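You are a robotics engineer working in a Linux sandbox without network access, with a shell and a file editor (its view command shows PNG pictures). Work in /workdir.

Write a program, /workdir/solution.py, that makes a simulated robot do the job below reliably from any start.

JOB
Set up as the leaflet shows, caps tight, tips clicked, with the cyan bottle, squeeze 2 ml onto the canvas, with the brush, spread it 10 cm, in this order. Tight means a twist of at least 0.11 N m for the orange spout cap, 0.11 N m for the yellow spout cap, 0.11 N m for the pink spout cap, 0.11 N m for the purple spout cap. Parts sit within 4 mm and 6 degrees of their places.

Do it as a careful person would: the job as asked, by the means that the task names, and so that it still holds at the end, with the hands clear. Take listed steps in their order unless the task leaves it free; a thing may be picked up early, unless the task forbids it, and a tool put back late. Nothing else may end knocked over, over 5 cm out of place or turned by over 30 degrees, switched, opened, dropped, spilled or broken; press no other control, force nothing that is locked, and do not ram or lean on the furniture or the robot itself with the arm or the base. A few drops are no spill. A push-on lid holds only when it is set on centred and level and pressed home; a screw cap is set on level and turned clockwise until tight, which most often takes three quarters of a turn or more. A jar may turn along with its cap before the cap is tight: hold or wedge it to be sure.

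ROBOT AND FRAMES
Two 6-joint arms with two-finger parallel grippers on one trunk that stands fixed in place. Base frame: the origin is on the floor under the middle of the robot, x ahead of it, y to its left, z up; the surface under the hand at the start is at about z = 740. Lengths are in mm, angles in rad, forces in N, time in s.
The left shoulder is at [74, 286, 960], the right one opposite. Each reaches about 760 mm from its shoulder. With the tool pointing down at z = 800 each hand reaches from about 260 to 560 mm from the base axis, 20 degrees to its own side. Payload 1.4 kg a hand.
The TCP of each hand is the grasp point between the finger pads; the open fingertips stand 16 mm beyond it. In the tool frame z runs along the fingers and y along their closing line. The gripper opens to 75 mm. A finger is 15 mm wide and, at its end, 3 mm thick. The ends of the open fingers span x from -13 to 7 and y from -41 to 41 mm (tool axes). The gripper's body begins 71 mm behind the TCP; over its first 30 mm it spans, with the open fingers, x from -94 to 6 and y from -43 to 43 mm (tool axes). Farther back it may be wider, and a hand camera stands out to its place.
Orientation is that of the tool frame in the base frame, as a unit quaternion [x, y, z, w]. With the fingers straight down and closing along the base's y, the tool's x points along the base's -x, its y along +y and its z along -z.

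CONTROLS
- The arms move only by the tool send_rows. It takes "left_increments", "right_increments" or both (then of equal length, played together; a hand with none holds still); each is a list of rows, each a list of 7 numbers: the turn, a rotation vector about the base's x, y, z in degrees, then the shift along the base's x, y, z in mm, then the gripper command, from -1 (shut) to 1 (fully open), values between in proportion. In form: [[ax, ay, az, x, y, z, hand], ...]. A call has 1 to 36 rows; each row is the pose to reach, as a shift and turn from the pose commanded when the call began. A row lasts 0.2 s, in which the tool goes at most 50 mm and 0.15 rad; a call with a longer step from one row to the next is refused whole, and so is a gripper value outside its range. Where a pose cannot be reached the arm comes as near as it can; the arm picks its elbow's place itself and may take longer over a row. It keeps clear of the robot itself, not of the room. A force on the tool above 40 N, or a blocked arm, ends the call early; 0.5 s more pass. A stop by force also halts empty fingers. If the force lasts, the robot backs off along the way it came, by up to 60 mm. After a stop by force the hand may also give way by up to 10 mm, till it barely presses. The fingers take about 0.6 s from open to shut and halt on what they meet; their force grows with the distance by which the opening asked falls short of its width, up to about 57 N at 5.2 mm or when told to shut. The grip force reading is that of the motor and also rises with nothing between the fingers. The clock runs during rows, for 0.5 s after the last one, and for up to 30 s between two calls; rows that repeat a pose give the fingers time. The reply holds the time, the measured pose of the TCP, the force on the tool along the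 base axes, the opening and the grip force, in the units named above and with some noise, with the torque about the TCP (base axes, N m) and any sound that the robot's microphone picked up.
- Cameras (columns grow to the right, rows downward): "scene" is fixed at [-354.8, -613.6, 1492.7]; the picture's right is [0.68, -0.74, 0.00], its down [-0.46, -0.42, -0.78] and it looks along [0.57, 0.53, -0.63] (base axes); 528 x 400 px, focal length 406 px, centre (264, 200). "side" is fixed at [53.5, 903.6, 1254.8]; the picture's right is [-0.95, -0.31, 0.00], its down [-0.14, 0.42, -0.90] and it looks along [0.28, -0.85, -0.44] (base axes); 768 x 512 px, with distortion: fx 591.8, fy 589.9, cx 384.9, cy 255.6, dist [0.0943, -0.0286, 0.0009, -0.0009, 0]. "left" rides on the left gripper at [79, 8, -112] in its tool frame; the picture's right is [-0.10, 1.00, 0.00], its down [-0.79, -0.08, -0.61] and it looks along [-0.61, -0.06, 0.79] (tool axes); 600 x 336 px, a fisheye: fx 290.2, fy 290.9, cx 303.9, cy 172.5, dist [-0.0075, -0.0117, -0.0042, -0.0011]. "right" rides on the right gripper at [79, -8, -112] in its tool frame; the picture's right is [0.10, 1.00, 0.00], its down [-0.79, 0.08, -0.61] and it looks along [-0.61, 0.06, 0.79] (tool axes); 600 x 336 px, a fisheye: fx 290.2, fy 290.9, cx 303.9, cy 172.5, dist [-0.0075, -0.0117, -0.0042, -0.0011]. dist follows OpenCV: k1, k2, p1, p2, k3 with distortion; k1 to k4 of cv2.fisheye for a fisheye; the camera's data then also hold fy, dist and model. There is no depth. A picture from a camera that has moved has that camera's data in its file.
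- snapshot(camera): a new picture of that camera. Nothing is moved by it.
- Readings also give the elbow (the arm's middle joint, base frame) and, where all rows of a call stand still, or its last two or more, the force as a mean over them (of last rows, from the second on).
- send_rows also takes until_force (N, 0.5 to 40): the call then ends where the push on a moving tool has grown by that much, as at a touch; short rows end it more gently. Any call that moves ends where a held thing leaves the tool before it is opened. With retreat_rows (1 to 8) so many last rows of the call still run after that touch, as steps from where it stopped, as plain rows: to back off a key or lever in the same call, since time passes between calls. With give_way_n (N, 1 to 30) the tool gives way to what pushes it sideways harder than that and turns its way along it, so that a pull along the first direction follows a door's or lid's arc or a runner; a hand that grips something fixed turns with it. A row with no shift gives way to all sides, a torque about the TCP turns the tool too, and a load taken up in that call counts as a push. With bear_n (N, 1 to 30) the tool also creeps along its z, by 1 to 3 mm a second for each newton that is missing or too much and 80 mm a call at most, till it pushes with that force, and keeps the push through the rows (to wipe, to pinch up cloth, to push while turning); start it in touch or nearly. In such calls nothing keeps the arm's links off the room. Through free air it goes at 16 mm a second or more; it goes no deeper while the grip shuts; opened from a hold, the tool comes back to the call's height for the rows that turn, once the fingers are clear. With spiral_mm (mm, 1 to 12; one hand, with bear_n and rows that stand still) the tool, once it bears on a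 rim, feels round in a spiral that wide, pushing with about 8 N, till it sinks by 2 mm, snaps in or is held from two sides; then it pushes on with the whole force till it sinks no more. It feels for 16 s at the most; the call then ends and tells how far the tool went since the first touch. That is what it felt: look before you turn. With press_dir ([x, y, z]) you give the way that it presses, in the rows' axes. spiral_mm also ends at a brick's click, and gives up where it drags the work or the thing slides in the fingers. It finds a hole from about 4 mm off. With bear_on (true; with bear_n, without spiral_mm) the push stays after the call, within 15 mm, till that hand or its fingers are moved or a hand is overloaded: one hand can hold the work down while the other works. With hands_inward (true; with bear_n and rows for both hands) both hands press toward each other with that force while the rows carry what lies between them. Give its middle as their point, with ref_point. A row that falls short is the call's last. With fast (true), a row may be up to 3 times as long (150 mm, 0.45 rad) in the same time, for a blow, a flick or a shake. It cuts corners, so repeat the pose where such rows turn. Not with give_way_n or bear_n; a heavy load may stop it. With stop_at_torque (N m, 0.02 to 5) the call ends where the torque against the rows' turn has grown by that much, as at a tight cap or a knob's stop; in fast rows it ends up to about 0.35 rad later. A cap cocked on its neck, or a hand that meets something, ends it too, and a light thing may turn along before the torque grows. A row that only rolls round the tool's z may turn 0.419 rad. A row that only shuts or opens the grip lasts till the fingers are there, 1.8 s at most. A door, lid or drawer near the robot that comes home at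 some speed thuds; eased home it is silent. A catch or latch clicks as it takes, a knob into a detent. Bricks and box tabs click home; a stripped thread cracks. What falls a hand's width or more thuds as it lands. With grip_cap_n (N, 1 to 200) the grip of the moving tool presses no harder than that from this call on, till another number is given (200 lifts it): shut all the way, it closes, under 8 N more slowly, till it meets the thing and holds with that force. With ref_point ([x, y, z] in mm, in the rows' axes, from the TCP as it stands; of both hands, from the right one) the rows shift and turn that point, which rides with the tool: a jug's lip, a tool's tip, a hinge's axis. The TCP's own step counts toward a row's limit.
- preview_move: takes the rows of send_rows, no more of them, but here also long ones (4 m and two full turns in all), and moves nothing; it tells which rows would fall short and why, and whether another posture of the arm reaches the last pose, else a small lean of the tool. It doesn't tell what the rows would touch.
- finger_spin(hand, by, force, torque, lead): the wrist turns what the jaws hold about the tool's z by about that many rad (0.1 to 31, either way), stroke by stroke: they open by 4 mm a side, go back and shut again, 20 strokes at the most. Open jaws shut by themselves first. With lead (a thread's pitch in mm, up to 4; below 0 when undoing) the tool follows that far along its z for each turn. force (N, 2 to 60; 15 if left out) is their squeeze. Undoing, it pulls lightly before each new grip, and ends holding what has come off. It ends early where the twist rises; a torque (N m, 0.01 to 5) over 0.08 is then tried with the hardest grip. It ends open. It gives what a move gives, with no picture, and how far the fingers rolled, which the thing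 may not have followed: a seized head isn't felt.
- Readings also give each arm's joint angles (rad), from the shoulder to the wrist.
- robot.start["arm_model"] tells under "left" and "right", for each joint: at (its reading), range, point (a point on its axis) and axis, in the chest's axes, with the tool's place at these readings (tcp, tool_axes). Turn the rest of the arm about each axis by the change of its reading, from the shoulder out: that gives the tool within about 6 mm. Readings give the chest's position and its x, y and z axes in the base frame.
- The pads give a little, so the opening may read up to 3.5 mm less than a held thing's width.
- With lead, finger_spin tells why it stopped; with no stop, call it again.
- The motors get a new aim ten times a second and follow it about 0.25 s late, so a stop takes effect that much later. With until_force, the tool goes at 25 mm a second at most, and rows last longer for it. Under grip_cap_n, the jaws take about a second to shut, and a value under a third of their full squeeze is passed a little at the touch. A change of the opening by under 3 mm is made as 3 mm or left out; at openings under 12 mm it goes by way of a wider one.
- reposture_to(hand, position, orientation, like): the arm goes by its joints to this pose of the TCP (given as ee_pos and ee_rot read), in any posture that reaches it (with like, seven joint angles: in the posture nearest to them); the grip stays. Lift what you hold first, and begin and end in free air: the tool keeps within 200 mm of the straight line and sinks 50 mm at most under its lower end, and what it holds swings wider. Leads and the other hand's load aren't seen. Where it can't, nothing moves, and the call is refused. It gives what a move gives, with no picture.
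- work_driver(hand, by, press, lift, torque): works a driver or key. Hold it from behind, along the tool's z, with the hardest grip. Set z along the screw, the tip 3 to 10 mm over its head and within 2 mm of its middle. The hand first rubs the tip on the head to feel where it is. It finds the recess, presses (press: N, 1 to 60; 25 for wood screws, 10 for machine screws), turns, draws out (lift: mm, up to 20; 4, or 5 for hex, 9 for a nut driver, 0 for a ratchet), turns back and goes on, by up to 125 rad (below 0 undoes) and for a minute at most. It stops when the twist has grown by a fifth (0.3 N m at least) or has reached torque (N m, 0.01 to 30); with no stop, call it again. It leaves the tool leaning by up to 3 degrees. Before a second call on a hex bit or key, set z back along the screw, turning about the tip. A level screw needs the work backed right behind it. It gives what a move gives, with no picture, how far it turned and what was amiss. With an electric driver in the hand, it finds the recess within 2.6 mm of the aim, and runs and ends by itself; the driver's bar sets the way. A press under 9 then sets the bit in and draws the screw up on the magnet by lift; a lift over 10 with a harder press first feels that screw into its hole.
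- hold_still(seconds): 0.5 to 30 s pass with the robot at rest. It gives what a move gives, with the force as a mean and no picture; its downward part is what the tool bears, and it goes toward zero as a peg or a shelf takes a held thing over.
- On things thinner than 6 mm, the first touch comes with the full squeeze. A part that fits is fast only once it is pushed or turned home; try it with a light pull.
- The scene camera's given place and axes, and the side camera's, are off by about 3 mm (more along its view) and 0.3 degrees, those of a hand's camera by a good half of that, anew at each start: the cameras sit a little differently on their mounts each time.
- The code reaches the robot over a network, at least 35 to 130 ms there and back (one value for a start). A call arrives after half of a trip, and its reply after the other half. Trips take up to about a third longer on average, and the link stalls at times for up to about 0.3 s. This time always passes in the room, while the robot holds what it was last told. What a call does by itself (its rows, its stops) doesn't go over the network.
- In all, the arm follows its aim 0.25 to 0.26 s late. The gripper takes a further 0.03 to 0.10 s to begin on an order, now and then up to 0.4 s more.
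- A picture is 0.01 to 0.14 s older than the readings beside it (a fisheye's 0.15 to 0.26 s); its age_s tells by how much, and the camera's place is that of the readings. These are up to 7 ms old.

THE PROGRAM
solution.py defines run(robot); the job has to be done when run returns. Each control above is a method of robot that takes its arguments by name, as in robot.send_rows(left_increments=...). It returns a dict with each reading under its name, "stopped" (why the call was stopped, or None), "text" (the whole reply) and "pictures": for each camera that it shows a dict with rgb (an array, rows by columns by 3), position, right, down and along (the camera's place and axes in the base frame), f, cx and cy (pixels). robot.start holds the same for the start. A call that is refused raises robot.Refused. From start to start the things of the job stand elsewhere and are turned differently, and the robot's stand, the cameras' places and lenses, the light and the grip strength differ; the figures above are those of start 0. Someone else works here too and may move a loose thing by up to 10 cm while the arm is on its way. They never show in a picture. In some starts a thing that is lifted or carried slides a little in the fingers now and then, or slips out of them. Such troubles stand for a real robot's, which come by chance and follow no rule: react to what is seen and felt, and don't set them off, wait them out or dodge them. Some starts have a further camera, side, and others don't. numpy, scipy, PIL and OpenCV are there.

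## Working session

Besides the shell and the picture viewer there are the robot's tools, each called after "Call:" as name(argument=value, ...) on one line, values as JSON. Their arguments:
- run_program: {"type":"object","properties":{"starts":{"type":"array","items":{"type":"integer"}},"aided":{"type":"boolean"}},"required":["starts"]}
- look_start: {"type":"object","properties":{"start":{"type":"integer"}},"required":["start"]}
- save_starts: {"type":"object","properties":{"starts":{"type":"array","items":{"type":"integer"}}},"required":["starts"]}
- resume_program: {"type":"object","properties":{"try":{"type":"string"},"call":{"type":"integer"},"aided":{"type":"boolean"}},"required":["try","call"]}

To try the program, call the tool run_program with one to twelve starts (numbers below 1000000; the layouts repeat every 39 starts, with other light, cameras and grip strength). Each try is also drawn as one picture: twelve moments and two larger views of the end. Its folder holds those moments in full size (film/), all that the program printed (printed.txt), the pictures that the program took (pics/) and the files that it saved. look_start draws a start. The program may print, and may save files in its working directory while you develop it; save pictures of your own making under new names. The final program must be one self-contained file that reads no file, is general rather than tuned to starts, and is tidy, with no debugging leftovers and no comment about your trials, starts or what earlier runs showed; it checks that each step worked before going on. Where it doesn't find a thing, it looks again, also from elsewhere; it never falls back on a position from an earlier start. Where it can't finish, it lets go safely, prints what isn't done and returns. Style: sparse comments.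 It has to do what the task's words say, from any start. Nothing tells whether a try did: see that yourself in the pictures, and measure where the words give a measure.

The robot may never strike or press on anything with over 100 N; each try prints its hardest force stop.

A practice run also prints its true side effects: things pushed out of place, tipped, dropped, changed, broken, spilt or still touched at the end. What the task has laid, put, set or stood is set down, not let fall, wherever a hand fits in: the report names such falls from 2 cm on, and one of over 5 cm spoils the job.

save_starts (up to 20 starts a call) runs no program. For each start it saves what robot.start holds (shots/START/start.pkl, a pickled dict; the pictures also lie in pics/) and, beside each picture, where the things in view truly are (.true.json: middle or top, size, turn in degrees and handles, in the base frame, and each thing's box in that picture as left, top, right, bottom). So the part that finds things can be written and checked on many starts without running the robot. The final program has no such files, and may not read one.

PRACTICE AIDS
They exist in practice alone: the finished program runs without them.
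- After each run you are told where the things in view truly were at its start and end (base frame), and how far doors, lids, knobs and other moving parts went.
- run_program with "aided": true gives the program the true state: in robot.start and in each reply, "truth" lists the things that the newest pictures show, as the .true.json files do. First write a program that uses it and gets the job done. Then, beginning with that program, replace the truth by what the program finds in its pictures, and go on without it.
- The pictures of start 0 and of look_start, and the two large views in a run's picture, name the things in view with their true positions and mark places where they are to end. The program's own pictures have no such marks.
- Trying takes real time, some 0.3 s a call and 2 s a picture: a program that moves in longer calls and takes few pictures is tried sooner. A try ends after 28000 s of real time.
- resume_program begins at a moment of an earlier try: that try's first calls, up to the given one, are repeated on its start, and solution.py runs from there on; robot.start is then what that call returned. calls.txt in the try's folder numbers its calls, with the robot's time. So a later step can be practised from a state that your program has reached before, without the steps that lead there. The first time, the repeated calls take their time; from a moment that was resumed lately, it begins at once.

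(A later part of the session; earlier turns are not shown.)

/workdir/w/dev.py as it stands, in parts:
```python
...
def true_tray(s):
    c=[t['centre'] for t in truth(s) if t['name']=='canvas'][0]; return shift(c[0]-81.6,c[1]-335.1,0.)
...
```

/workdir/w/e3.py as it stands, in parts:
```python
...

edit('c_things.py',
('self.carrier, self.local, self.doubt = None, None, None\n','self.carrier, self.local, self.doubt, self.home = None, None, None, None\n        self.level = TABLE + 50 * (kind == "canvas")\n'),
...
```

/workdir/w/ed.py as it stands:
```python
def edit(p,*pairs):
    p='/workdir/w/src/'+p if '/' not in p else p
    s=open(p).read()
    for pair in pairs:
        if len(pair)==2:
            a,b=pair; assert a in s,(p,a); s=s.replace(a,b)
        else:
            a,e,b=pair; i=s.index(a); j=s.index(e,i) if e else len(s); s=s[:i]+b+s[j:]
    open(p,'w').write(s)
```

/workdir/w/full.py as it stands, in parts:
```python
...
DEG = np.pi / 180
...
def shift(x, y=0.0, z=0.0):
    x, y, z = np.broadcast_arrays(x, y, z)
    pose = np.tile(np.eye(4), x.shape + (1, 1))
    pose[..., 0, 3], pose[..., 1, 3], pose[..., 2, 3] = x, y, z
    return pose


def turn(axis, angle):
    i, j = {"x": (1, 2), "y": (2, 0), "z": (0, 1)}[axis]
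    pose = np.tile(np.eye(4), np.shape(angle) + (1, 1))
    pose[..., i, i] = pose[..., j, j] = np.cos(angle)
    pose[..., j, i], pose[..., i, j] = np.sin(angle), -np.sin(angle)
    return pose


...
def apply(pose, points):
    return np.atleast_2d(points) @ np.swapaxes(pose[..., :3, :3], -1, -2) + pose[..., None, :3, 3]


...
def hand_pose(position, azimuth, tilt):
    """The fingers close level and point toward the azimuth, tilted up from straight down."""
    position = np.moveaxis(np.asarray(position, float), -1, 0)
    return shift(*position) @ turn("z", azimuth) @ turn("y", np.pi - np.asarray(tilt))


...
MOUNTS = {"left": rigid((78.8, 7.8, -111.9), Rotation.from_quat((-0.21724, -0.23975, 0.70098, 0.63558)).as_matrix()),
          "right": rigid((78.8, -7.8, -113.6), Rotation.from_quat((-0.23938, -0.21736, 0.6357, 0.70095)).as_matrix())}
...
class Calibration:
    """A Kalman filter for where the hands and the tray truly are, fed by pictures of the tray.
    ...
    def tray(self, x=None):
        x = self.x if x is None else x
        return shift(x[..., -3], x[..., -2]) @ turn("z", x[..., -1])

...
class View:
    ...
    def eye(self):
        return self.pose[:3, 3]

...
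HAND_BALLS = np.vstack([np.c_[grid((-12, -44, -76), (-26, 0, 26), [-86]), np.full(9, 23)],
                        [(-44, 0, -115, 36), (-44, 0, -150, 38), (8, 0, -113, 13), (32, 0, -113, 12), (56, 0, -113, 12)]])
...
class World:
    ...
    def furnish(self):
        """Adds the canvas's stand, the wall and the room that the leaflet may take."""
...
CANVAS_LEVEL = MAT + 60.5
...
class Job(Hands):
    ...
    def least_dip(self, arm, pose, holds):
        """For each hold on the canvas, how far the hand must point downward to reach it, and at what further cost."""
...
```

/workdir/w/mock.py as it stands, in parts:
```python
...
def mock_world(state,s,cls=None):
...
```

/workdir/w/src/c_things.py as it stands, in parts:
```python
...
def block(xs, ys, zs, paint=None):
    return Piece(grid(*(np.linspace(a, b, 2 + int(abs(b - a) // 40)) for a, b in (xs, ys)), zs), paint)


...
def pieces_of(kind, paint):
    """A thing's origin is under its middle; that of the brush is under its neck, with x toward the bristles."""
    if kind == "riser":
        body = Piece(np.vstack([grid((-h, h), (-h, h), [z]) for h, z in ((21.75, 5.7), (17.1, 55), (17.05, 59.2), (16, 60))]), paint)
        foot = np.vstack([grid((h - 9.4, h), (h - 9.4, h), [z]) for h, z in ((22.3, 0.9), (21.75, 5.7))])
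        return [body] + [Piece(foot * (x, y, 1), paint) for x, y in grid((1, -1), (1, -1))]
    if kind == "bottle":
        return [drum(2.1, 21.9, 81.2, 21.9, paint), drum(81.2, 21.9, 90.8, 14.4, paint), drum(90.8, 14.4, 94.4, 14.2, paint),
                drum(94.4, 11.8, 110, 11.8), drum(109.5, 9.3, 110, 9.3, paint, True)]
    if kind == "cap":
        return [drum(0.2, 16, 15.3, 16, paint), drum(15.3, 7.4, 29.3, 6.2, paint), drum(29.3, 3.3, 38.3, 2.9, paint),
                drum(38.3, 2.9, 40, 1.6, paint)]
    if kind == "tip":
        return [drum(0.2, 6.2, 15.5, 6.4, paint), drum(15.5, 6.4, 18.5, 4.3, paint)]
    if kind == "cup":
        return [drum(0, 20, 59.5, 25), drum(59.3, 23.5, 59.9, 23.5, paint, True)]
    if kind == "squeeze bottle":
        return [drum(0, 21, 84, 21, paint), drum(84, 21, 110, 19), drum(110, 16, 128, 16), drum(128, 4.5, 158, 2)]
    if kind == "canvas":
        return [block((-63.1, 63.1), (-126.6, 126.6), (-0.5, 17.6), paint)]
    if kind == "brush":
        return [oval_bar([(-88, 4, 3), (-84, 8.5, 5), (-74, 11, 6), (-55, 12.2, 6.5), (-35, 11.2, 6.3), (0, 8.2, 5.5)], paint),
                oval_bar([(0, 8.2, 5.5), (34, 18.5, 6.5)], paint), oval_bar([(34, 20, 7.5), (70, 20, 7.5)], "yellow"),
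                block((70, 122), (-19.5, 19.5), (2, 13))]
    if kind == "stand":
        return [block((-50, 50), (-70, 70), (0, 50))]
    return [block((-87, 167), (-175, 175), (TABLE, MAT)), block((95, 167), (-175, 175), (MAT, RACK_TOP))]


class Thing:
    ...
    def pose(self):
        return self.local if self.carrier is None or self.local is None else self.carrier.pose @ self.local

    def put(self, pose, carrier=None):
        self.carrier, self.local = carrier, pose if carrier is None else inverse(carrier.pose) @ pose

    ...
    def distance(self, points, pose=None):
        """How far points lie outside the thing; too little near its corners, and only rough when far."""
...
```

View /tmp/m.png

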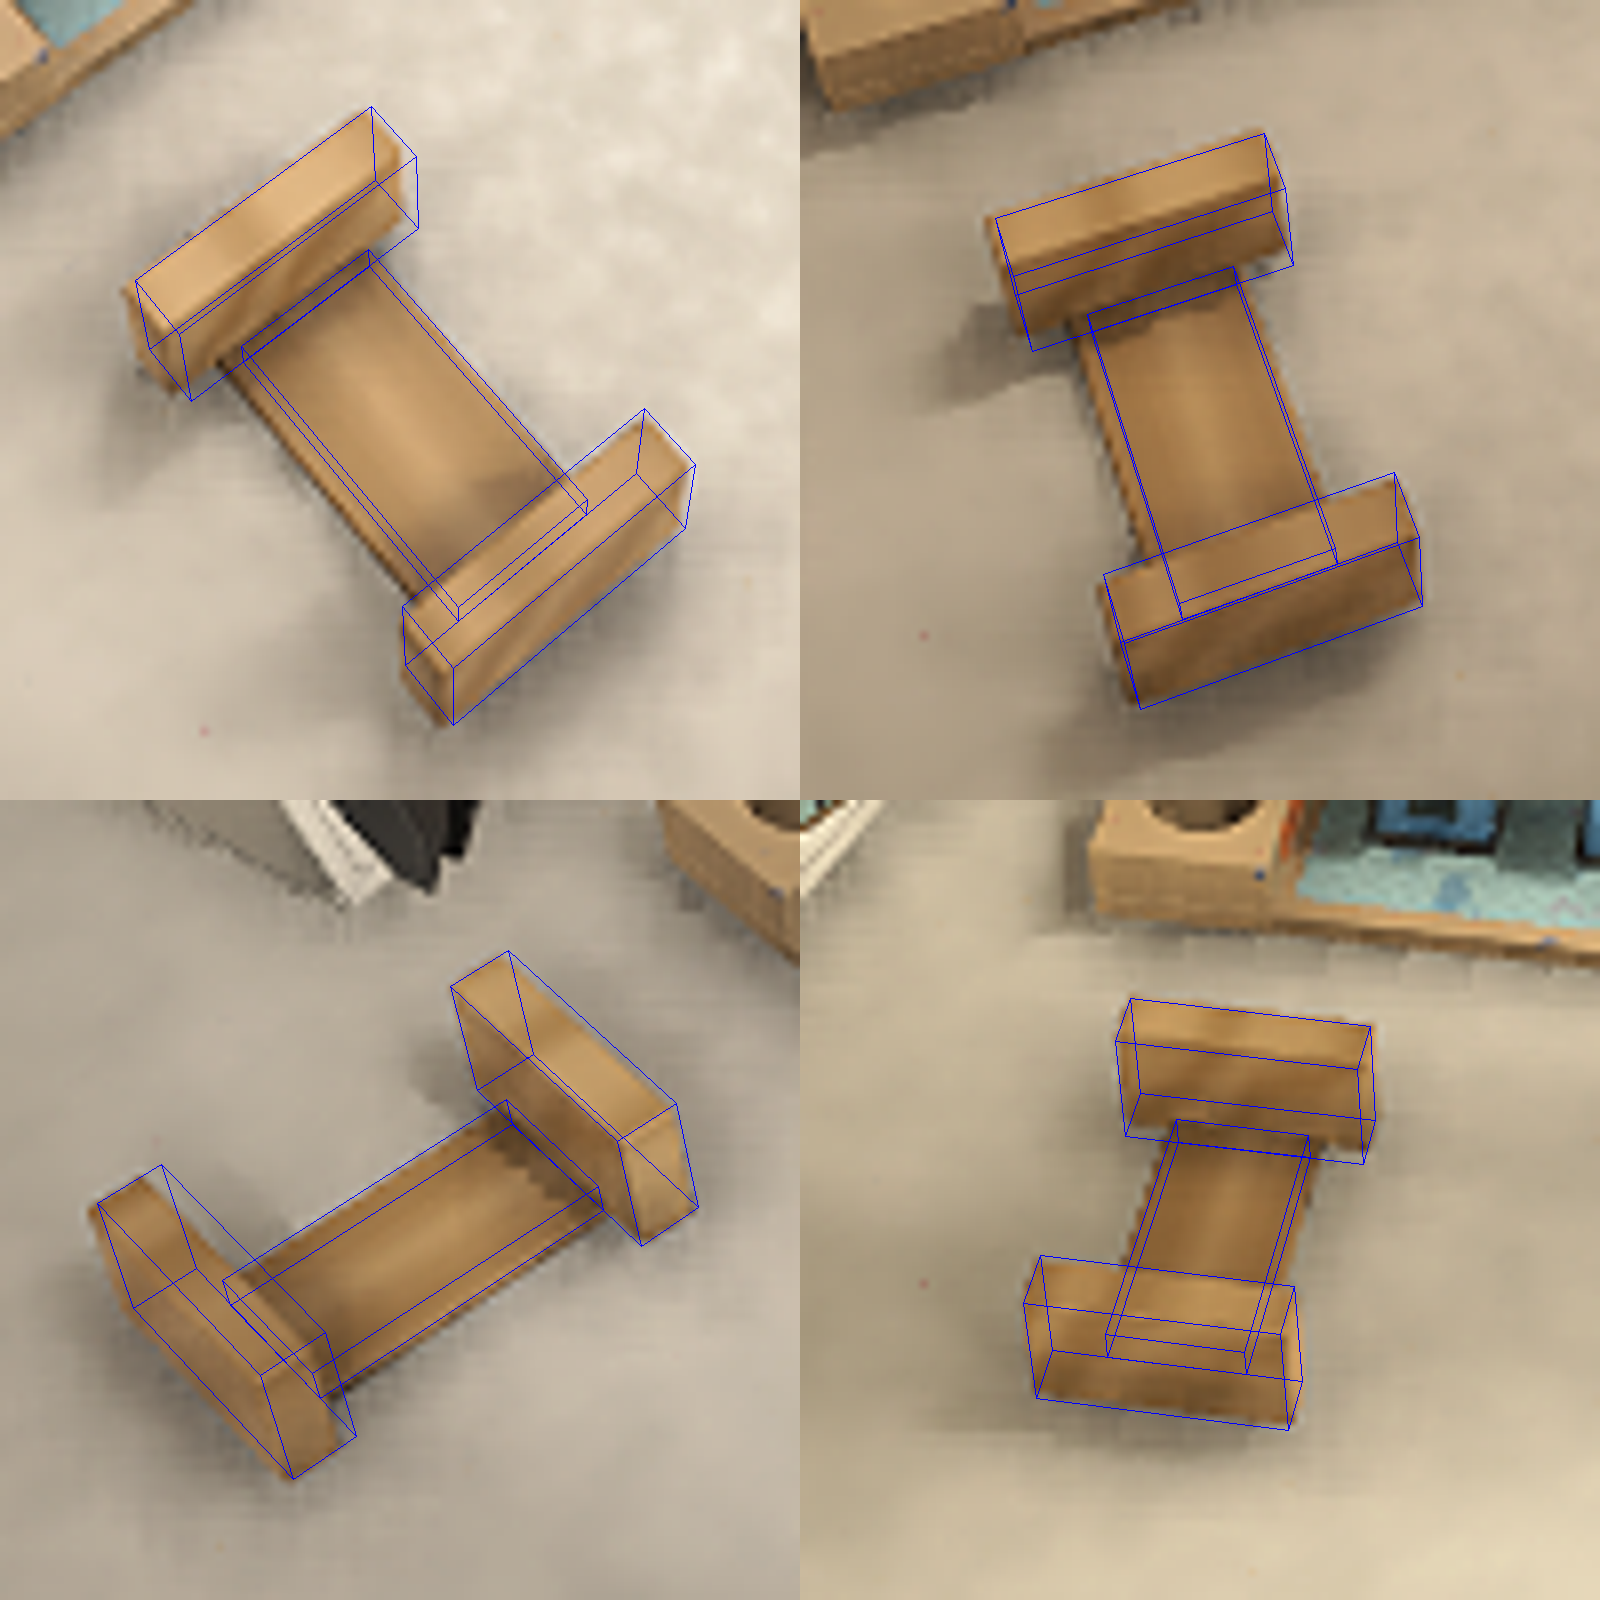

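```bash
cd /workdir/w; cp -r src src_old4; python - <<'E'
from ed import edit
edit('c_things.py',('''        return [block((-50, 50), (-70, 70), (0, 50))]''','''        return [block((-45, 45), (53, 75), (0, 50)), block((-45, 45), (-75, -53), (0, 50)), block((-28, 28), (-53, 53), (0, 8))]'''))
E
cat > t41.py <<'E'
from mock import *
import collections
def holds2(depths):
    edges=[(side*(63.1-d),y,90+side*90) for y in np.arange(-112,113,16) for side in (-1,) for d in depths]
    edges+=[(x,side*(126.6-d),-90*side) for x in np.arange(-48,49,8) for side in (1,-1) for d in depths]
    x,y,az,roll,dep=np.array([(x,y,a+sw,roll,min(63.1-abs(x),126.6-abs(y))) for x,y,a in edges for sw in range(-55,56,5) for roll in (90,-90)]).T
    return hand_pose(np.c_[x,y,np.full(len(x),8.6)],az*DEG,np.pi/2)@turn('z',roll*DEG),dep
seen={}
for s in range(39):
    p=tuple(true_tray(s)[:2,3].round()); seen.setdefault(p,[]).append(s)
w,m=mock_world('/workdir/runs/024_start36/state_risers.pkl',36)
w.calibration.x[:60]=np.r_[Calibration.GUESS,Calibration.GUESS]
for t in w.things:
    if t.kind not in('riser','canvas'): t.local=None
for p in sorted(seen):
    w.calibration.x[-3:]=(*p,0); w.tray.put(w.calibration.tray()); w.canvas.put(shift(p[0]+81.6,p[1]+335.1,790.)); w.fixtures=[w.tray]; w.furnish()
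    arm=w.arms[0]; arm.trim=np.zeros(6); canvas=w.canvas; out=[]
    H,dep=holds2((-2,2,8))
    body=np.vstack([HAND_BALLS,np.r_[MOUNTS[arm.side][:3,3],18]])
    ok=(canvas.distance(apply(H,body[:,:3]),np.eye(4))-body[:,3]).min(1)>10; H,dep=H[ok],dep[ok]
    ed,ec=w.least_dip(arm,w.tray.pose@shift(0,0,CANVAS_LEVEL),H); ok=np.isfinite(ed); H,dep,ed,ec=H[ok],dep[ok],ed[ok],ec[ok]
    d,c=w.least_dip(arm,canvas.pose,H)
    for D in (-2,2,8):
        tot=np.where(np.abs(dep-D)<.1,c+ec+(0.4*d+ed)/DEG,np.inf); b=tot.argmin()
        out.append('%s az%4.0f dips %2.0f/%2.0f c%4.1f'%(H[b][:2,3].round(),np.arctan2(H[b][1,2],H[b][0,2])/DEG,d[b]/DEG,ed[b]/DEG,tot[b]))
    print(p[0],p[1],len(seen[p]),' | '.join(out),flush=True)
E
python t41.py
```

```text
Traceback (most recent call last):
  File "/workdir/w/t41.py", line 16, in <module>
    w.calibration.x[-3:]=(*p,0); w.tray.put(w.calibration.tray()); w.canvas.put(shift(p[0]+81.6,p[1]+335.1,790.)); w.fixtures=[w.tray]; w.furnish()
                                                                                                                                        ~~~~~~~~~^^
  File "/workdir/w/full.py", line 1278, in furnish
    self.deepest = max([apply(inverse(tray), thing.pose[:3, 3])[0, 0] for thing in self.things if not thing.lost] + [self.deepest])
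                                             ~~~~~~~~~~^^^^^^^
TypeError: 'NoneType' object is not subscriptable
```

```bash
cd /workdir/w; ls; wc -l src/*; cat src/a_base.py src/b_view.py
```

```text
a.png
b.png
ba.py
ba_P.npy
build.py
c.png
colors.py
crop.py
d.png
dev.py
devhooks.py
dump.py
dumpl.py
dumpv.py
e.png
e1.py
e2.py
e3.py
e4.py
ed.py
errfit.py
errs.py
exp1.py
exp2.py
exp3.py
fit1.pkl
full.py
geo.py
kin.py
lag.pkl
lib0.py
mock.py
mont.py
src
src_old1
src_old2
src_old3
src_old4
startviews.pkl
t1.py
t10.py
t11.py
t12.py
t13.py
t14.py
t15.py
t16.py
t17.py
t18.py
t19.py
t2.py
t20.py
t21.py
t22.py
t23.py
t24.py
t25.py
t26.py
t27.py
t28.py
t29.py
t3.py
t30.py
t31.py
t32.py
t33.py
t34.py
t4.py
t40.py
t41.py
t5.py
t6.py
t7.py
t8.py
t9.py
trayfit.py
truth.py
v005.pkl
x1.py
x2.py
x3.py
x4.py
x5.py
x6.py
x7.py
xc.py
y1.py
y2.py
y3.py
y4.py
   253 src/a_base.py
   253 src/b_view.py
   286 src/c_things.py
   171 src/d_arm.py
   396 src/e_world.py
   346 src/f_hands.py
   211 src/g_job.py
   146 src/h_paint.py
  2062 total
"""Sets up the pour kit as its leaflet shows, squeezes cyan paint onto the canvas and brushes it out.

Lengths are in mm and angles in rad; poses are 4 x 4 matrices in the robot's base frame.
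"""
import cv2
import numpy as np
from scipy import ndimage
from scipy.linalg import block_diag
from scipy.spatial import ConvexHull
from scipy.spatial.distance import cdist
from scipy.spatial.transform import Rotation

cv2.setNumThreads(1)
DEG = np.pi / 180

# The kit. Places on the tray are given from the middle of its four frames, x toward the rack.
TABLE = 740.0
MAT = TABLE + 13.7
RACK_TOP = MAT + 23.6
FRAMES = [(42.0, -105.0), (42.0, 105.0), (-42.0, -105.0), (-42.0, 105.0)]
HOLES = [(129.8, y) for y in (136.0, 68.0, 0.0, -68.0, -136.0)]
COLOURS = ["orange", "yellow", "pink", "purple"]


class Failed(Exception):
    """A step did not work; the message says how."""


# ---------------------------------------------------------------- geometry

def shift(x, y=0.0, z=0.0):
    x, y, z = np.broadcast_arrays(x, y, z)
    pose = np.tile(np.eye(4), x.shape + (1, 1))
    pose[..., 0, 3], pose[..., 1, 3], pose[..., 2, 3] = x, y, z
    return pose


def turn(axis, angle):
    i, j = {"x": (1, 2), "y": (2, 0), "z": (0, 1)}[axis]
    pose = np.tile(np.eye(4), np.shape(angle) + (1, 1))
    pose[..., i, i] = pose[..., j, j] = np.cos(angle)
    pose[..., j, i], pose[..., i, j] = np.sin(angle), -np.sin(angle)
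    return pose


def rigid(position, rotation):
    pose = shift(*np.moveaxis(np.asarray(position, float) + 0 * rotation[..., 0], -1, 0))
    pose[..., :3, :3] = rotation
    return pose


def inverse(pose):
    back = np.swapaxes(pose[..., :3, :3], -1, -2)
    return rigid(-(back @ pose[..., :3, 3:])[..., 0], back)


def apply(pose, points):
    return np.atleast_2d(points) @ np.swapaxes(pose[..., :3, :3], -1, -2) + pose[..., None, :3, 3]


def nudged(pose, step):
    """Shifts a pose by step[:3] and turns it about its own origin by step[3:], both in the outer axes."""
    step = np.asarray(step, float)
    spin = Rotation.from_rotvec(step[..., 3:].reshape(-1, 3)).as_matrix().reshape(step.shape[:-1] + (3, 3))
    return rigid(pose[..., :3, 3] + step[..., :3], spin @ pose[..., :3, :3])


def difference(a, b):
    """The step that takes pose b to pose a."""
    spin = a[..., :3, :3] @ np.swapaxes(b[..., :3, :3], -1, -2)
    vector = Rotation.from_matrix(spin.reshape(-1, 3, 3)).as_rotvec().reshape(spin.shape[:-1])
    return np.concatenate([a[..., :3, 3] - b[..., :3, 3], vector], -1)


def lever(offset):
    """Takes a step of a body at one point to its step at another, that far off."""
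    matrix = np.eye(6)
    matrix[:3, 3:] = np.cross(offset, np.eye(3))
    return matrix


def swung(pose, pivot, spin):
    """Turns a pose about a point by a rotation vector."""
    centre = shift(*np.moveaxis(np.asarray(pivot, float), -1, 0))
    return nudged(centre, np.concatenate([0 * spin, spin], -1)) @ inverse(centre) @ pose


def norm(vector):
    return np.linalg.norm(vector, axis=-1)


def wrap(angle, period=2 * np.pi):
    return (angle + period / 2) % period - period / 2


def heading(pose):
    return np.arctan2(pose[..., 1, 0], pose[..., 0, 0])


def lean(pose):
    return np.arccos(np.clip(pose[..., 2, 2], -1, 1))


def spread(shifts, turns):
    """A covariance for a pose step."""
    return np.diag(np.r_[np.broadcast_to(shifts, 3), np.broadcast_to(turns, 3) * DEG] ** 2)


def grid(*axes):
    return np.stack([a.ravel() for a in np.meshgrid(*axes, indexing="ij")], -1).astype(float)


def hand_pose(position, azimuth, tilt):
    """The fingers close level and point toward the azimuth, tilted up from straight down."""
    position = np.moveaxis(np.asarray(position, float), -1, 0)
    return shift(*position) @ turn("z", azimuth) @ turn("y", np.pi - np.asarray(tilt))


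# ---------------------------------------------------------------- the arms' geometry and its errors

JOINT_LOW = np.array([-1.4, -1.45, 0.5, -1.5, -1.48, -2.02])
JOINT_HIGH = np.array([1.4, 1.98, 2.98, 1.5, 1.48, 2.02])
FLANGE = turn("y", np.pi / 2) @ shift(44.0, 0.0, 166.3)
UPPER_ARM, FOREARM, FOREARM_BEND = 264.0, np.hypot(245.0, 60.0), np.arctan2(60.0, 245.0)
FEET = {"left": shift(60.0, 300.0, 960.0), "right": shift(60.0, -300.0, 960.0)}
MOUNTS = {"left": rigid((78.8, 7.8, -111.9), Rotation.from_quat((-0.21724, -0.23975, 0.70098, 0.63558)).as_matrix()),
          "right": rigid((78.8, -7.8, -113.6), Rotation.from_quat((-0.23938, -0.21736, 0.6357, 0.70095)).as_matrix())}


def links(q):
    """Frames of shoulder, elbow, wrist pitch, wrist yaw and tool, from the arm's foot."""
    shoulder = turn("z", q[..., 0]) @ shift(20.0)
    elbow = shoulder @ turn("y", q[..., 1]) @ shift(0.0, 0.0, UPPER_ARM)
    pitch = elbow @ turn("y", q[..., 2] - np.pi / 2) @ shift(245.0, 0.0, 60.0)
    yaw = pitch @ turn("y", q[..., 3]) @ shift(74.0)
    return shoulder, elbow, pitch, yaw, yaw @ turn("z", q[..., 4]) @ turn("x", q[..., 5]) @ FLANGE


def solve_joints(pose):
    """Joint angles for a tool pose given from the arm's foot; an arm that is too short comes out stretched."""
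    wrist = pose @ inverse(FLANGE)
    x, y, z = np.moveaxis(wrist[..., :3, 3], -1, 0)
    azimuth = np.arctan2(y, x)
    m = turn("z", -azimuth) @ wrist
    pitch = np.arctan2(-m[..., 2, 0], m[..., 0, 0])
    out, up = np.hypot(x, y) - 20.0 - 74.0 * np.cos(pitch), z + 74.0 * np.sin(pitch)
    bend = np.arccos(np.clip((out ** 2 + up ** 2 - UPPER_ARM ** 2 - FOREARM ** 2) / (2 * UPPER_ARM * FOREARM), -1, 1))
    shoulder = np.arctan2(out, up) - np.arctan2(FOREARM * np.sin(bend), UPPER_ARM + FOREARM * np.cos(bend))
    elbow = bend + FOREARM_BEND
    return np.stack([azimuth, shoulder, elbow, wrap(pitch + np.pi / 2 - shoulder - elbow),
                     np.arcsin(np.clip(m[..., 1, 0], -1, 1)), np.arctan2(-m[..., 1, 2], m[..., 1, 1])], -1)


def joint_room(q):
    """How far the joints are from their stops; a nearly straight elbow counts by the tilt of the hand it allows."""
    stretch = (511.6 - 516.0 * np.cos((q[..., 2] - FOREARM_BEND) / 2)) / 240
    return np.minimum(np.minimum(q - JOINT_LOW, JOINT_HIGH - q).min(-1), stretch)


def gravity_load(q):
    """Rough torque of the arm's own weight on each joint, in N m."""
    shoulder, elbow, pitch, yaw, tool = links(q)
    at = [frame[..., :3, 3] for frame in (shoulder, elbow, pitch, yaw)]
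    hand = (tool @ shift(-39.0, 0.0, -86.0))[..., :3, 3]
    masses = [(1.4, (at[0] + at[1]) / 2), (1.0, (at[1] + at[2]) / 2), (0.9, at[3]), (0.7, hand)]
    axes = [shoulder[..., :3, 1]] * 3 + [yaw[..., :3, 2], tool[..., :3, 2]]
    load = [np.zeros(q.shape[:-1])]
    for k, axis in enumerate(axes):
        j = min(k, 3)
        moment = sum(mass * (place - at[j]) for mass, place in masses[j:])
        load.append(9.81e-3 * (moment[..., 0] * axis[..., 1] - moment[..., 1] * axis[..., 0]))
    return np.stack(load, -1)


class Calibration:
    """A Kalman filter for where the hands and the tray truly are, fed by pictures of the tray.

    Each arm has its joints' offsets, sag under load and play, a step of its foot and a step of its camera.
    The tray's place and heading come last.
    """
    UNITS = np.r_[np.full(18, DEG), np.tile(np.repeat((1, DEG), 3), 2)]
    GUESS = UNITS * np.ravel([(0, 0.13, 0.43, 0, 0, 0), (0, 0.04, 0, 0.25, 0.7, 0), (0.11, 0.02, 0, 0, 0.03, 0),
                              (0, 0, -2, 0.08, -0.83, 0), (0, 0, 0, -0.08, -0.11, 0)])
    DOUBT = UNITS * np.ravel([(1, 0.6, 0.7, 2.5, 2, 3), (0.001, 0.015, 0.02, 0.06, 0.3, 0.05), np.full(6, 0.015),
                              (8, 8, 2.5, 0.2, 0.45, 0.001), (1.2, 1, 1.8, 0.15, 0.15, 0.3)])
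    BACKLASH = np.array([0, 0, 0, 0.12, 0.04, 0]) * DEG
    JITTER = np.array([0.05, 0.035, 0.04, 0.05, 0.05, 0.06]) * DEG
    SCALE = np.r_[DOUBT, DOUBT, 70.0, 90.0, 3 * DEG]

    def __init__(self):
        self.x = np.r_[self.GUESS, self.GUESS, 450.0, 50.0, 0.0]
        self.covariance = np.diag(self.SCALE ** 2)

    def part(self, side, x=None):
        x = self.x if x is None else x
        return x[..., :30] if side == "left" else x[..., 30:60]

    def tray(self, x=None):
        x = self.x if x is None else x
        return shift(x[..., -3], x[..., -2]) @ turn("z", x[..., -1])

    def mount(self, side, x=None):
        return nudged(MOUNTS[side], self.part(side, x)[..., 24:])

    def foot(self, side, x=None):
        return nudged(FEET[side], self.part(side, x)[..., 18:24])

    def joint_error(self, side, q, drift, x=None):
        part, load = self.part(side, x), gravity_load(q)
        return part[..., :6] + part[..., 6:12] * load - part[..., 12:18] * drift + self.BACKLASH * np.tanh(load / 0.05)

    def tool(self, side, q, drift=0.0, trim=0.0, x=None):
        return self.foot(side, x) @ links(q + self.joint_error(side, q, drift, x) + trim)[-1]

    def motors(self, side, pose, drift=0.0, trim=0.0):
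        true = solve_joints(inverse(self.foot(side)) @ pose)
        return true - self.joint_error(side, true - self.part(side)[:6], drift) - trim

    def camera(self, side, q, drift, x):
        """The camera's pose against the tray at x, its derivatives by the state, and its jitter."""
        x = x + np.vstack([np.zeros(len(x)), np.diag(self.SCALE * 1e-4)])
        poses = self.tray() @ inverse(self.tray(x)) @ self.tool(side, q, drift, x=x) @ self.mount(side, x)
        slope = (difference(poses[1:], poses[0]) / (self.SCALE[:, None] * 1e-4)).T
        joints = self.part(side, slope)[:, :6]
        return poses[0], slope, joints @ np.diag(self.JITTER ** 2) @ joints.T + spread(0.25, 0.03)

    def expect(self, side, q, drift):
        pose, slope, jitter = self.camera(side, q, drift, self.x)
        return pose, slope @ self.covariance @ slope.T + jitter

    def loosen_tray(self, slide, twist):
        self.covariance[-3:, -3:] += np.diag([slide, slide, twist * DEG]) ** 2

    def learn(self, side, q, drift, pose, information, pull):
        """Takes in a sighting: a cost with gradient `pull` and curvature `information` at a camera pose.

        Gives the camera's pose against the updated tray.
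        """
        x = self.x
        for _ in range(3):
            expected, slope, jitter = self.camera(side, q, drift, x)
            soften = np.linalg.inv(np.eye(6) + information @ (slope @ self.covariance @ slope.T + jitter))
            gain = self.covariance @ slope.T @ soften
            x = self.x - gain @ (information @ (difference(expected, pose) + slope @ (self.x - x)) + pull)
        covariance = self.covariance - gain @ information @ slope @ self.covariance
        pose = self.tray(x) @ inverse(self.tray()) @ pose
        self.x, self.covariance = x, (covariance + covariance.T) / 2
        return pose

    def trim(self, side, q, drift, pose):
        """The joints' passing error that explains a measured camera pose."""
        expected, slope, jitter = self.camera(side, q, drift, self.x)
        return self.JITTER ** 2 * (self.part(side, slope)[:, :6].T @ np.linalg.solve(jitter, difference(pose, expected)))


# ---------------------------------------------------------------- pictures

# Hue, its tolerance, and the least vividness.
PAINTS = {"orange": (21, 12, 0.43), "yellow": (49, 12, 0.43), "pink": (331, 22, 0.21), "purple": (268, 20, 0.28),
          "sky": (213, 9, 0.29), "teal": (213, 19, 0.17), "marble": (300, 0, 0)}
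PROBES = np.vstack([np.zeros(6), np.diag([0.01] * 3 + [1e-4] * 3)])


def finger_hulls(gap):
    """Convex pieces of the fingers and of their rail, in the tool frame."""
    tip = [(5.5, 0, 16.5), (5.5, 3, 16.5), (-6, 0, 14), (-6, 3, 14)]
    knee = [(5.5, 0, -11), (5.5, 7.5, -11), (-26, 0, -11), (-26, 5, -11)]
    root = [(5.5, 0, -69), (5.5, 26, -48), (5.5, 26, -69), (-48, 0, -46), (-60, 0, -69), (-60, 26, -69)]
    pieces = [(np.array(piece, float) + (0, gap / 2, 0)) * (1, side, 1)
              for piece in (tip + knee, knee + root) for side in (1, -1)]
    return pieces + [grid((-40, 6), (-44, 44), (-59, -100))]


class View:
    """One picture with its lens, its pose and a mask of the pixels that show the room."""

    def __init__(self, picture, pose=None, doubt=None):
        self.rgb = np.asarray(picture["rgb"])[..., :3]
        self.focal = np.array([picture["f"], picture.get("fy") or picture["f"]], float)
        self.centre = np.array([picture["cx"], picture["cy"]], float)
        self.fisheye = picture.get("model") == "fisheye"
        self.dist = np.zeros(5) if picture.get("dist") is None else np.asarray(picture["dist"], float)
        self.pose = self.stated_pose(picture) if pose is None else pose
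        self.doubt = spread(4.0, 0.4) if doubt is None else doubt
        self.clear = np.ones(self.rgb.shape[:2], np.uint8)
        if self.fisheye:
            self.clear = cv2.circle(self.clear * 0, tuple(map(int, self.centre)), int(1.03 * self.focal[0]), 1, -1)
        self.white = np.percentile(self.rgb[self.clear > 0], 75, axis=0).astype(np.float32) + 1
        self.cache = {}

    @staticmethod
    def stated_pose(picture):
        axes = np.array([picture["right"], picture["down"], picture["along"]], float).T
        return rigid(picture["position"], Rotation.from_matrix(axes).as_matrix())

    @property
    def eye(self):
        return self.pose[:3, 3]

    def project(self, points, pose=None):
        x, y, z = np.moveaxis(apply(inverse(self.pose if pose is None else pose), points), -1, 0)
        k = self.dist
        if self.fisheye:
            radius = np.hypot(x, y) + 1e-9
            angle = np.arctan2(radius, z)
            a2 = np.minimum(angle, 1.2) ** 2
            scale = angle * (1 + a2 * (k[0] + a2 * (k[1] + a2 * (k[2] + a2 * k[3])))) / radius
            u, v = x * scale, y * scale
        else:
            u, v = x / np.maximum(z, 1.0), y / np.maximum(z, 1.0)
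            r2 = np.minimum(u * u + v * v, 1.5)
            scale = 1 + r2 * (k[0] + r2 * (k[1] + r2 * k[4]))
            u, v = (u * scale + 2 * k[2] * u * v + k[3] * (r2 + 2 * u * u),
                    v * scale + 2 * k[3] * u * v + k[2] * (r2 + 2 * v * v))
        return np.stack([u, v], -1) * self.focal + self.centre

    def on_level(self, pixels, z):
        """Where the pixels' rays meet the level z."""
        flat = (np.asarray(pixels, float) - self.centre) / self.focal
        seen = norm(flat)[..., None] + 1e-9
        true, k = seen, self.dist
        for _ in range(6):
            t2 = np.minimum(true, 1.2) ** 2
            true = seen / (1 + t2 * (k[0] + t2 * (k[1] + t2 * (k[2] + t2 * k[3] if self.fisheye else k[4]))))
        angle = true if self.fisheye else np.arctan(true)
        rays = np.concatenate([flat / seen * np.sin(angle), np.cos(angle)], -1) @ self.pose[:3, :3].T
        reach = (z - self.eye[2]) / np.minimum(rays[..., 2:], -1e-3)
        return self.eye + rays * reach

    @staticmethod
    def sample(image, pixels, smooth=True):
        flat = np.clip(pixels, -9e3, 9e3).astype(np.float32).reshape(-1, pixels.shape[-2], 2)
        values = cv2.remap(image, flat[..., 0], flat[..., 1], cv2.INTER_LINEAR if smooth else cv2.INTER_NEAREST)
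        return values.reshape(pixels.shape[:-1] + image.shape[2:])

    def sees(self, points):
        return self.sample(self.clear, self.project(points), False) > 0

    def silhouette(self, hulls, grow=0, pose=None):
        mask = np.zeros_like(self.clear)
        for hull in hulls:
            pixels = np.clip(self.project(hull, pose), -2e3, 2e3)
            cv2.fillConvexPoly(mask, cv2.convexHull(np.round(pixels * 8).astype(np.int32)), 1, shift=3)
        return cv2.dilate(mask, np.ones((2 * grow + 1,) * 2, np.uint8)) if grow else mask

    def balance(self, points):
        """Takes the white balance from points on the bare table; tells whether enough of them were in view."""
        colours = self.sample(self.rgb, self.project(points), False)[self.sees(points)].astype(float)
        colours = colours[(colours.min(1) > 60) & (np.ptp(colours, axis=1) < 0.4 * colours.max(1)) & (colours[:, 0] > 0.95 * colours[:, 2])]
        if len(colours) < 40:
            return False
        unclipped = colours[colours.max(1) < 248]
        logs = np.log(unclipped if len(unclipped) > 15 else colours)
        self.white = (np.exp(np.median(logs - logs[:, 1:2], 0)) * np.median(colours[:, 1])).astype(np.float32)
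        self.cache = {}
        return True

    def layer(self, name):
        """Derived images: 'colour' (the table is 1), 'light', 'blue', 'hue', 'vivid', or where a paint shows."""
        if name not in self.cache:
            if name == "colour":
                value = cv2.GaussianBlur(self.rgb.astype(np.float32), (0, 0), 0.6) / self.white
            elif name == "light":
                value = self.layer("colour").mean(2)
            elif name == "blue":
                colour = self.layer("colour") + 0.06
                value = np.log(colour[..., 2] / colour[..., 0])
            elif name == "hue":
                value = cv2.cvtColor(self.layer("colour"), cv2.COLOR_RGB2HSV)[..., 0]
            elif name == "vivid":
                colour = self.layer("colour")
                value = np.ptp(colour, axis=2) / (colour.max(2) + 0.08)
            elif name == "marble":
                value = cv2.GaussianBlur(self.tint(name), (0, 0), 1.0) / (self.layer("light") + 0.3)
                value = cv2.morphologyEx(np.clip((value - 0.01) / 0.025, 0, 1), cv2.MORPH_CLOSE, np.ones((7, 7), np.uint8))
            elif name == "hollow":
                light = self.layer("light") + 0.05
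                shade = np.log(cv2.morphologyEx(light, cv2.MORPH_CLOSE, np.ones((81, 81), np.uint8)) / light)
                value = np.clip(shade / 0.7, 0, 1) * np.clip((0.2 - self.layer("vivid")) / 0.08, 0, 1)
            else:
                hue, width, vivid = PAINTS[name]
                near = np.clip((width - np.abs(wrap(self.layer("hue") - hue, 360))) / 6 + 0.5, 0, 1)
                value = near * np.clip((self.layer("vivid") - vivid) / 0.12 + 0.5, 0, 1)
            self.cache[name] = value.astype(np.float32)
        return self.cache[name]

    def tint(self, paint):
        """A linear measure of a paint, whose edges stay in place under blur."""
        if paint == "hollow":
            return -0.5 * self.layer("light")
        weights = np.cos((PAINTS[paint][0] - np.array([0, 120, 240])) * DEG) / 1.5
        return self.layer("colour") @ weights.astype(np.float32)

    def profiles(self, image, pixels, normals, reach):
        """Samples across edges at every half pixel; also tells which samples are clear."""
        steps = np.arange(-reach, reach + 0.1, 0.5)
        line = pixels[:, None] + steps[:, None] * normals[:, None]
        return steps, self.sample(image, line), self.sample(self.clear, line, False) > 0


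def peaks(score, steps):
    """The place and height of each row's maximum, and whether it is a true peak."""
    rows = np.arange(len(score))
    best = score[:, 1:-1].argmax(1) + 1
    a, b, c = score[rows, best - 1], score[rows, best], score[rows, best + 1]
    place = steps[best] + np.clip(0.25 * (a - c) / np.minimum(a - 2 * b + c, -1e-9), -0.5, 0.5)
    return place, b, (b >= a) & (b >= c)


def robust(residual, scale):
    return 1 / (1 + (residual / scale) ** 2)


# ---------------------------------------------------------------- the tray as a landmark

def tray_lines():
    """Points on the tray's lines, the way across each line, and its kind: frame, mat's edge, hole, rack's back."""
    rows = []
    for x, y in FRAMES:
        for side, along in grid((1, -1), np.linspace(-16, 16, 5)):
            rows += [(x + side * 25.2, y + along, MAT + 2.6, 1, 0, 0), (x + along, y + side * 25.2, MAT + 2.6, 0, 1, 0)]
    rows += [(-77.25, y, MAT, 1, 0, 1) for y in np.linspace(-150, 150, 24)]
    rows += [(x, side * 165.7, MAT, 0, -side, 1) for x, side in grid(np.linspace(-65, 70, 12), (1, -1))]
    for x, y in HOLES:
        for angle in np.arange(20) * np.pi / 10:
            c, s = np.cos(angle), np.sin(angle)
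            rows.append((x + 23.1 * c, y + 23.1 * s, RACK_TOP, c, s, 2))
    rows += [(167.3, y, RACK_TOP, 1, 0, 3) for y in np.linspace(-160, 160, 24)]
    rows += [(x, side * 175.55, RACK_TOP, 0, side, 3) for x, side in grid(np.linspace(103, 158, 6), (1, -1))]
    rows = np.array(rows)
    return rows[:, :3], np.c_[rows[:, 3:5], np.zeros(len(rows))], rows[:, 5].astype(int)


TRAY_POINTS, TRAY_ACROSS, TRAY_KINDS = tray_lines()
BARE_TABLE = np.vstack([grid(np.arange(-150, 280, 15), np.arange(-600, -200, 15), [TABLE]),
                        grid(np.arange(-170, 0, 15), np.arange(190, 480, 15), [TABLE]),
                        grid(np.arange(-180, -100, 15), np.arange(-200, 190, 15), [TABLE])])


def tray_match(view, tray, cameras, hidden):
    """How much the picture looks like the tray from each of the camera poses."""
    if "tray" not in view.cache:
        light, blue = view.layer("light"), view.layer("blue")
        dark = cv2.morphologyEx(light, cv2.MORPH_CLOSE, np.ones((25, 25), np.uint8)) - light
        view.cache["tray"] = [cv2.GaussianBlur(image * view.clear * (1 - hidden), (0, 0), 1.5)
                              for image in (dark, np.clip(blue, -0.3, 0.25))]
    dark, blue = view.cache["tray"]
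    terms = [(dark, TRAY_POINTS[TRAY_KINDS == 0][::3], 3.0), (dark, np.c_[HOLES, np.full(5, RACK_TOP)], 0.7),
             (blue, grid(np.linspace(-68, 68, 5), np.linspace(-155, 155, 9), [MAT]), 1.5),
             (blue, grid((101, 160), np.linspace(-165, 165, 14), [RACK_TOP]), -1.0)]
    return sum(weight * view.sample(image, view.project(apply(tray, points), cameras)).mean(-1)
               for image, points, weight in terms)


def search(score, covariance, count=800, rounds=8):
    """Cross-entropy search for the step with the best score."""
    rng = np.random.default_rng(0)
    mean, scale = np.zeros(len(covariance)), covariance * 2.0
    precision = np.linalg.inv(covariance)
    for _ in range(rounds):
        steps = rng.multivariate_normal(mean, scale, count)
        value = score(steps) - 0.004 * ((steps @ precision) * steps).sum(1)
        best = steps[np.argsort(-value)[:count // 8]]
        mean, scale = best.mean(0), 0.3 * scale + 0.7 * np.cov(best.T)
    return mean


def tray_edges(view, pose, tray, reach, hidden):
    points, across = apply(tray, TRAY_POINTS), TRAY_ACROSS @ tray[:3, :3].T
    pixels = view.project(points, pose)
    along = view.project(points + np.cross(across, (0, 0, 1)), pose) - pixels
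    normals = along[:, ::-1] * (1, -1) / (norm(along)[:, None] + 1e-9)
    width = (normals * (view.project(points + across, pose) - pixels)).sum(1)
    normals *= np.sign(width)[:, None]
    steps, light, clear = view.profiles(view.layer("light"), pixels, normals, reach + 3)
    blue = view.profiles(view.layer("blue"), pixels, normals, reach + 3)[1]
    ridge = np.clip(6 * np.abs(width), 3.0, 8.0).mean()
    kinds = TRAY_KINDS[:, None]
    score = np.select([kinds == 0, kinds == 2], [ndimage.gaussian_filter1d(light, ridge, order=2) * ridge ** 2,
                                                 ndimage.gaussian_filter1d(light, 1.5, order=1) * 2],
                      ndimage.gaussian_filter1d(blue, 1.5, order=1) * 2)
    offset, height, good = peaks(score[:, 5:-5], steps[5:-5])
    offset -= np.array([0.0, 0.31, -0.22, -0.22])[TRAY_KINDS]
    visible = clear.all(1) & (np.abs(width) > 0.15)
    if hidden is not None:
        visible &= view.sample(hidden, pixels, False) == 0
    good &= visible & (height > 0.025)
    return points[good], (pixels + offset[:, None] * normals)[good], normals[good], visible.sum()


def fit_camera(view, tray, start=None, hidden=None, reaches=(5, 3, 2)):
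    """Refines a view's pose on the tray's lines. Gives pose, information, pull and the share of lines that fit."""
    pose = view.pose if start is None else start
    precision = np.linalg.inv(view.doubt)
    for reach in reaches:
        points, pixels, normals, visible = tray_edges(view, pose, tray, reach, hidden)
        if visible < 30:
            return None
        for _ in range(3):
            residuals = ((view.project(points, nudged(pose, PROBES)) - pixels) * normals).sum(-1)
            residual, slope = residuals[0], (residuals[1:] - residuals[0]).T / PROBES.sum(0)
            weight = robust(residual, 0.22 * reach) / 0.7 ** 2
            information, pull = slope.T @ (slope * weight[:, None]), slope.T @ (weight * residual)
            step = -np.linalg.solve(information + precision, pull + precision @ difference(pose, view.pose))
            pose, pull = nudged(pose, step), pull + information @ step
    return pose, information, pull, (np.abs(residual) < 0.6).sum() / visible
```

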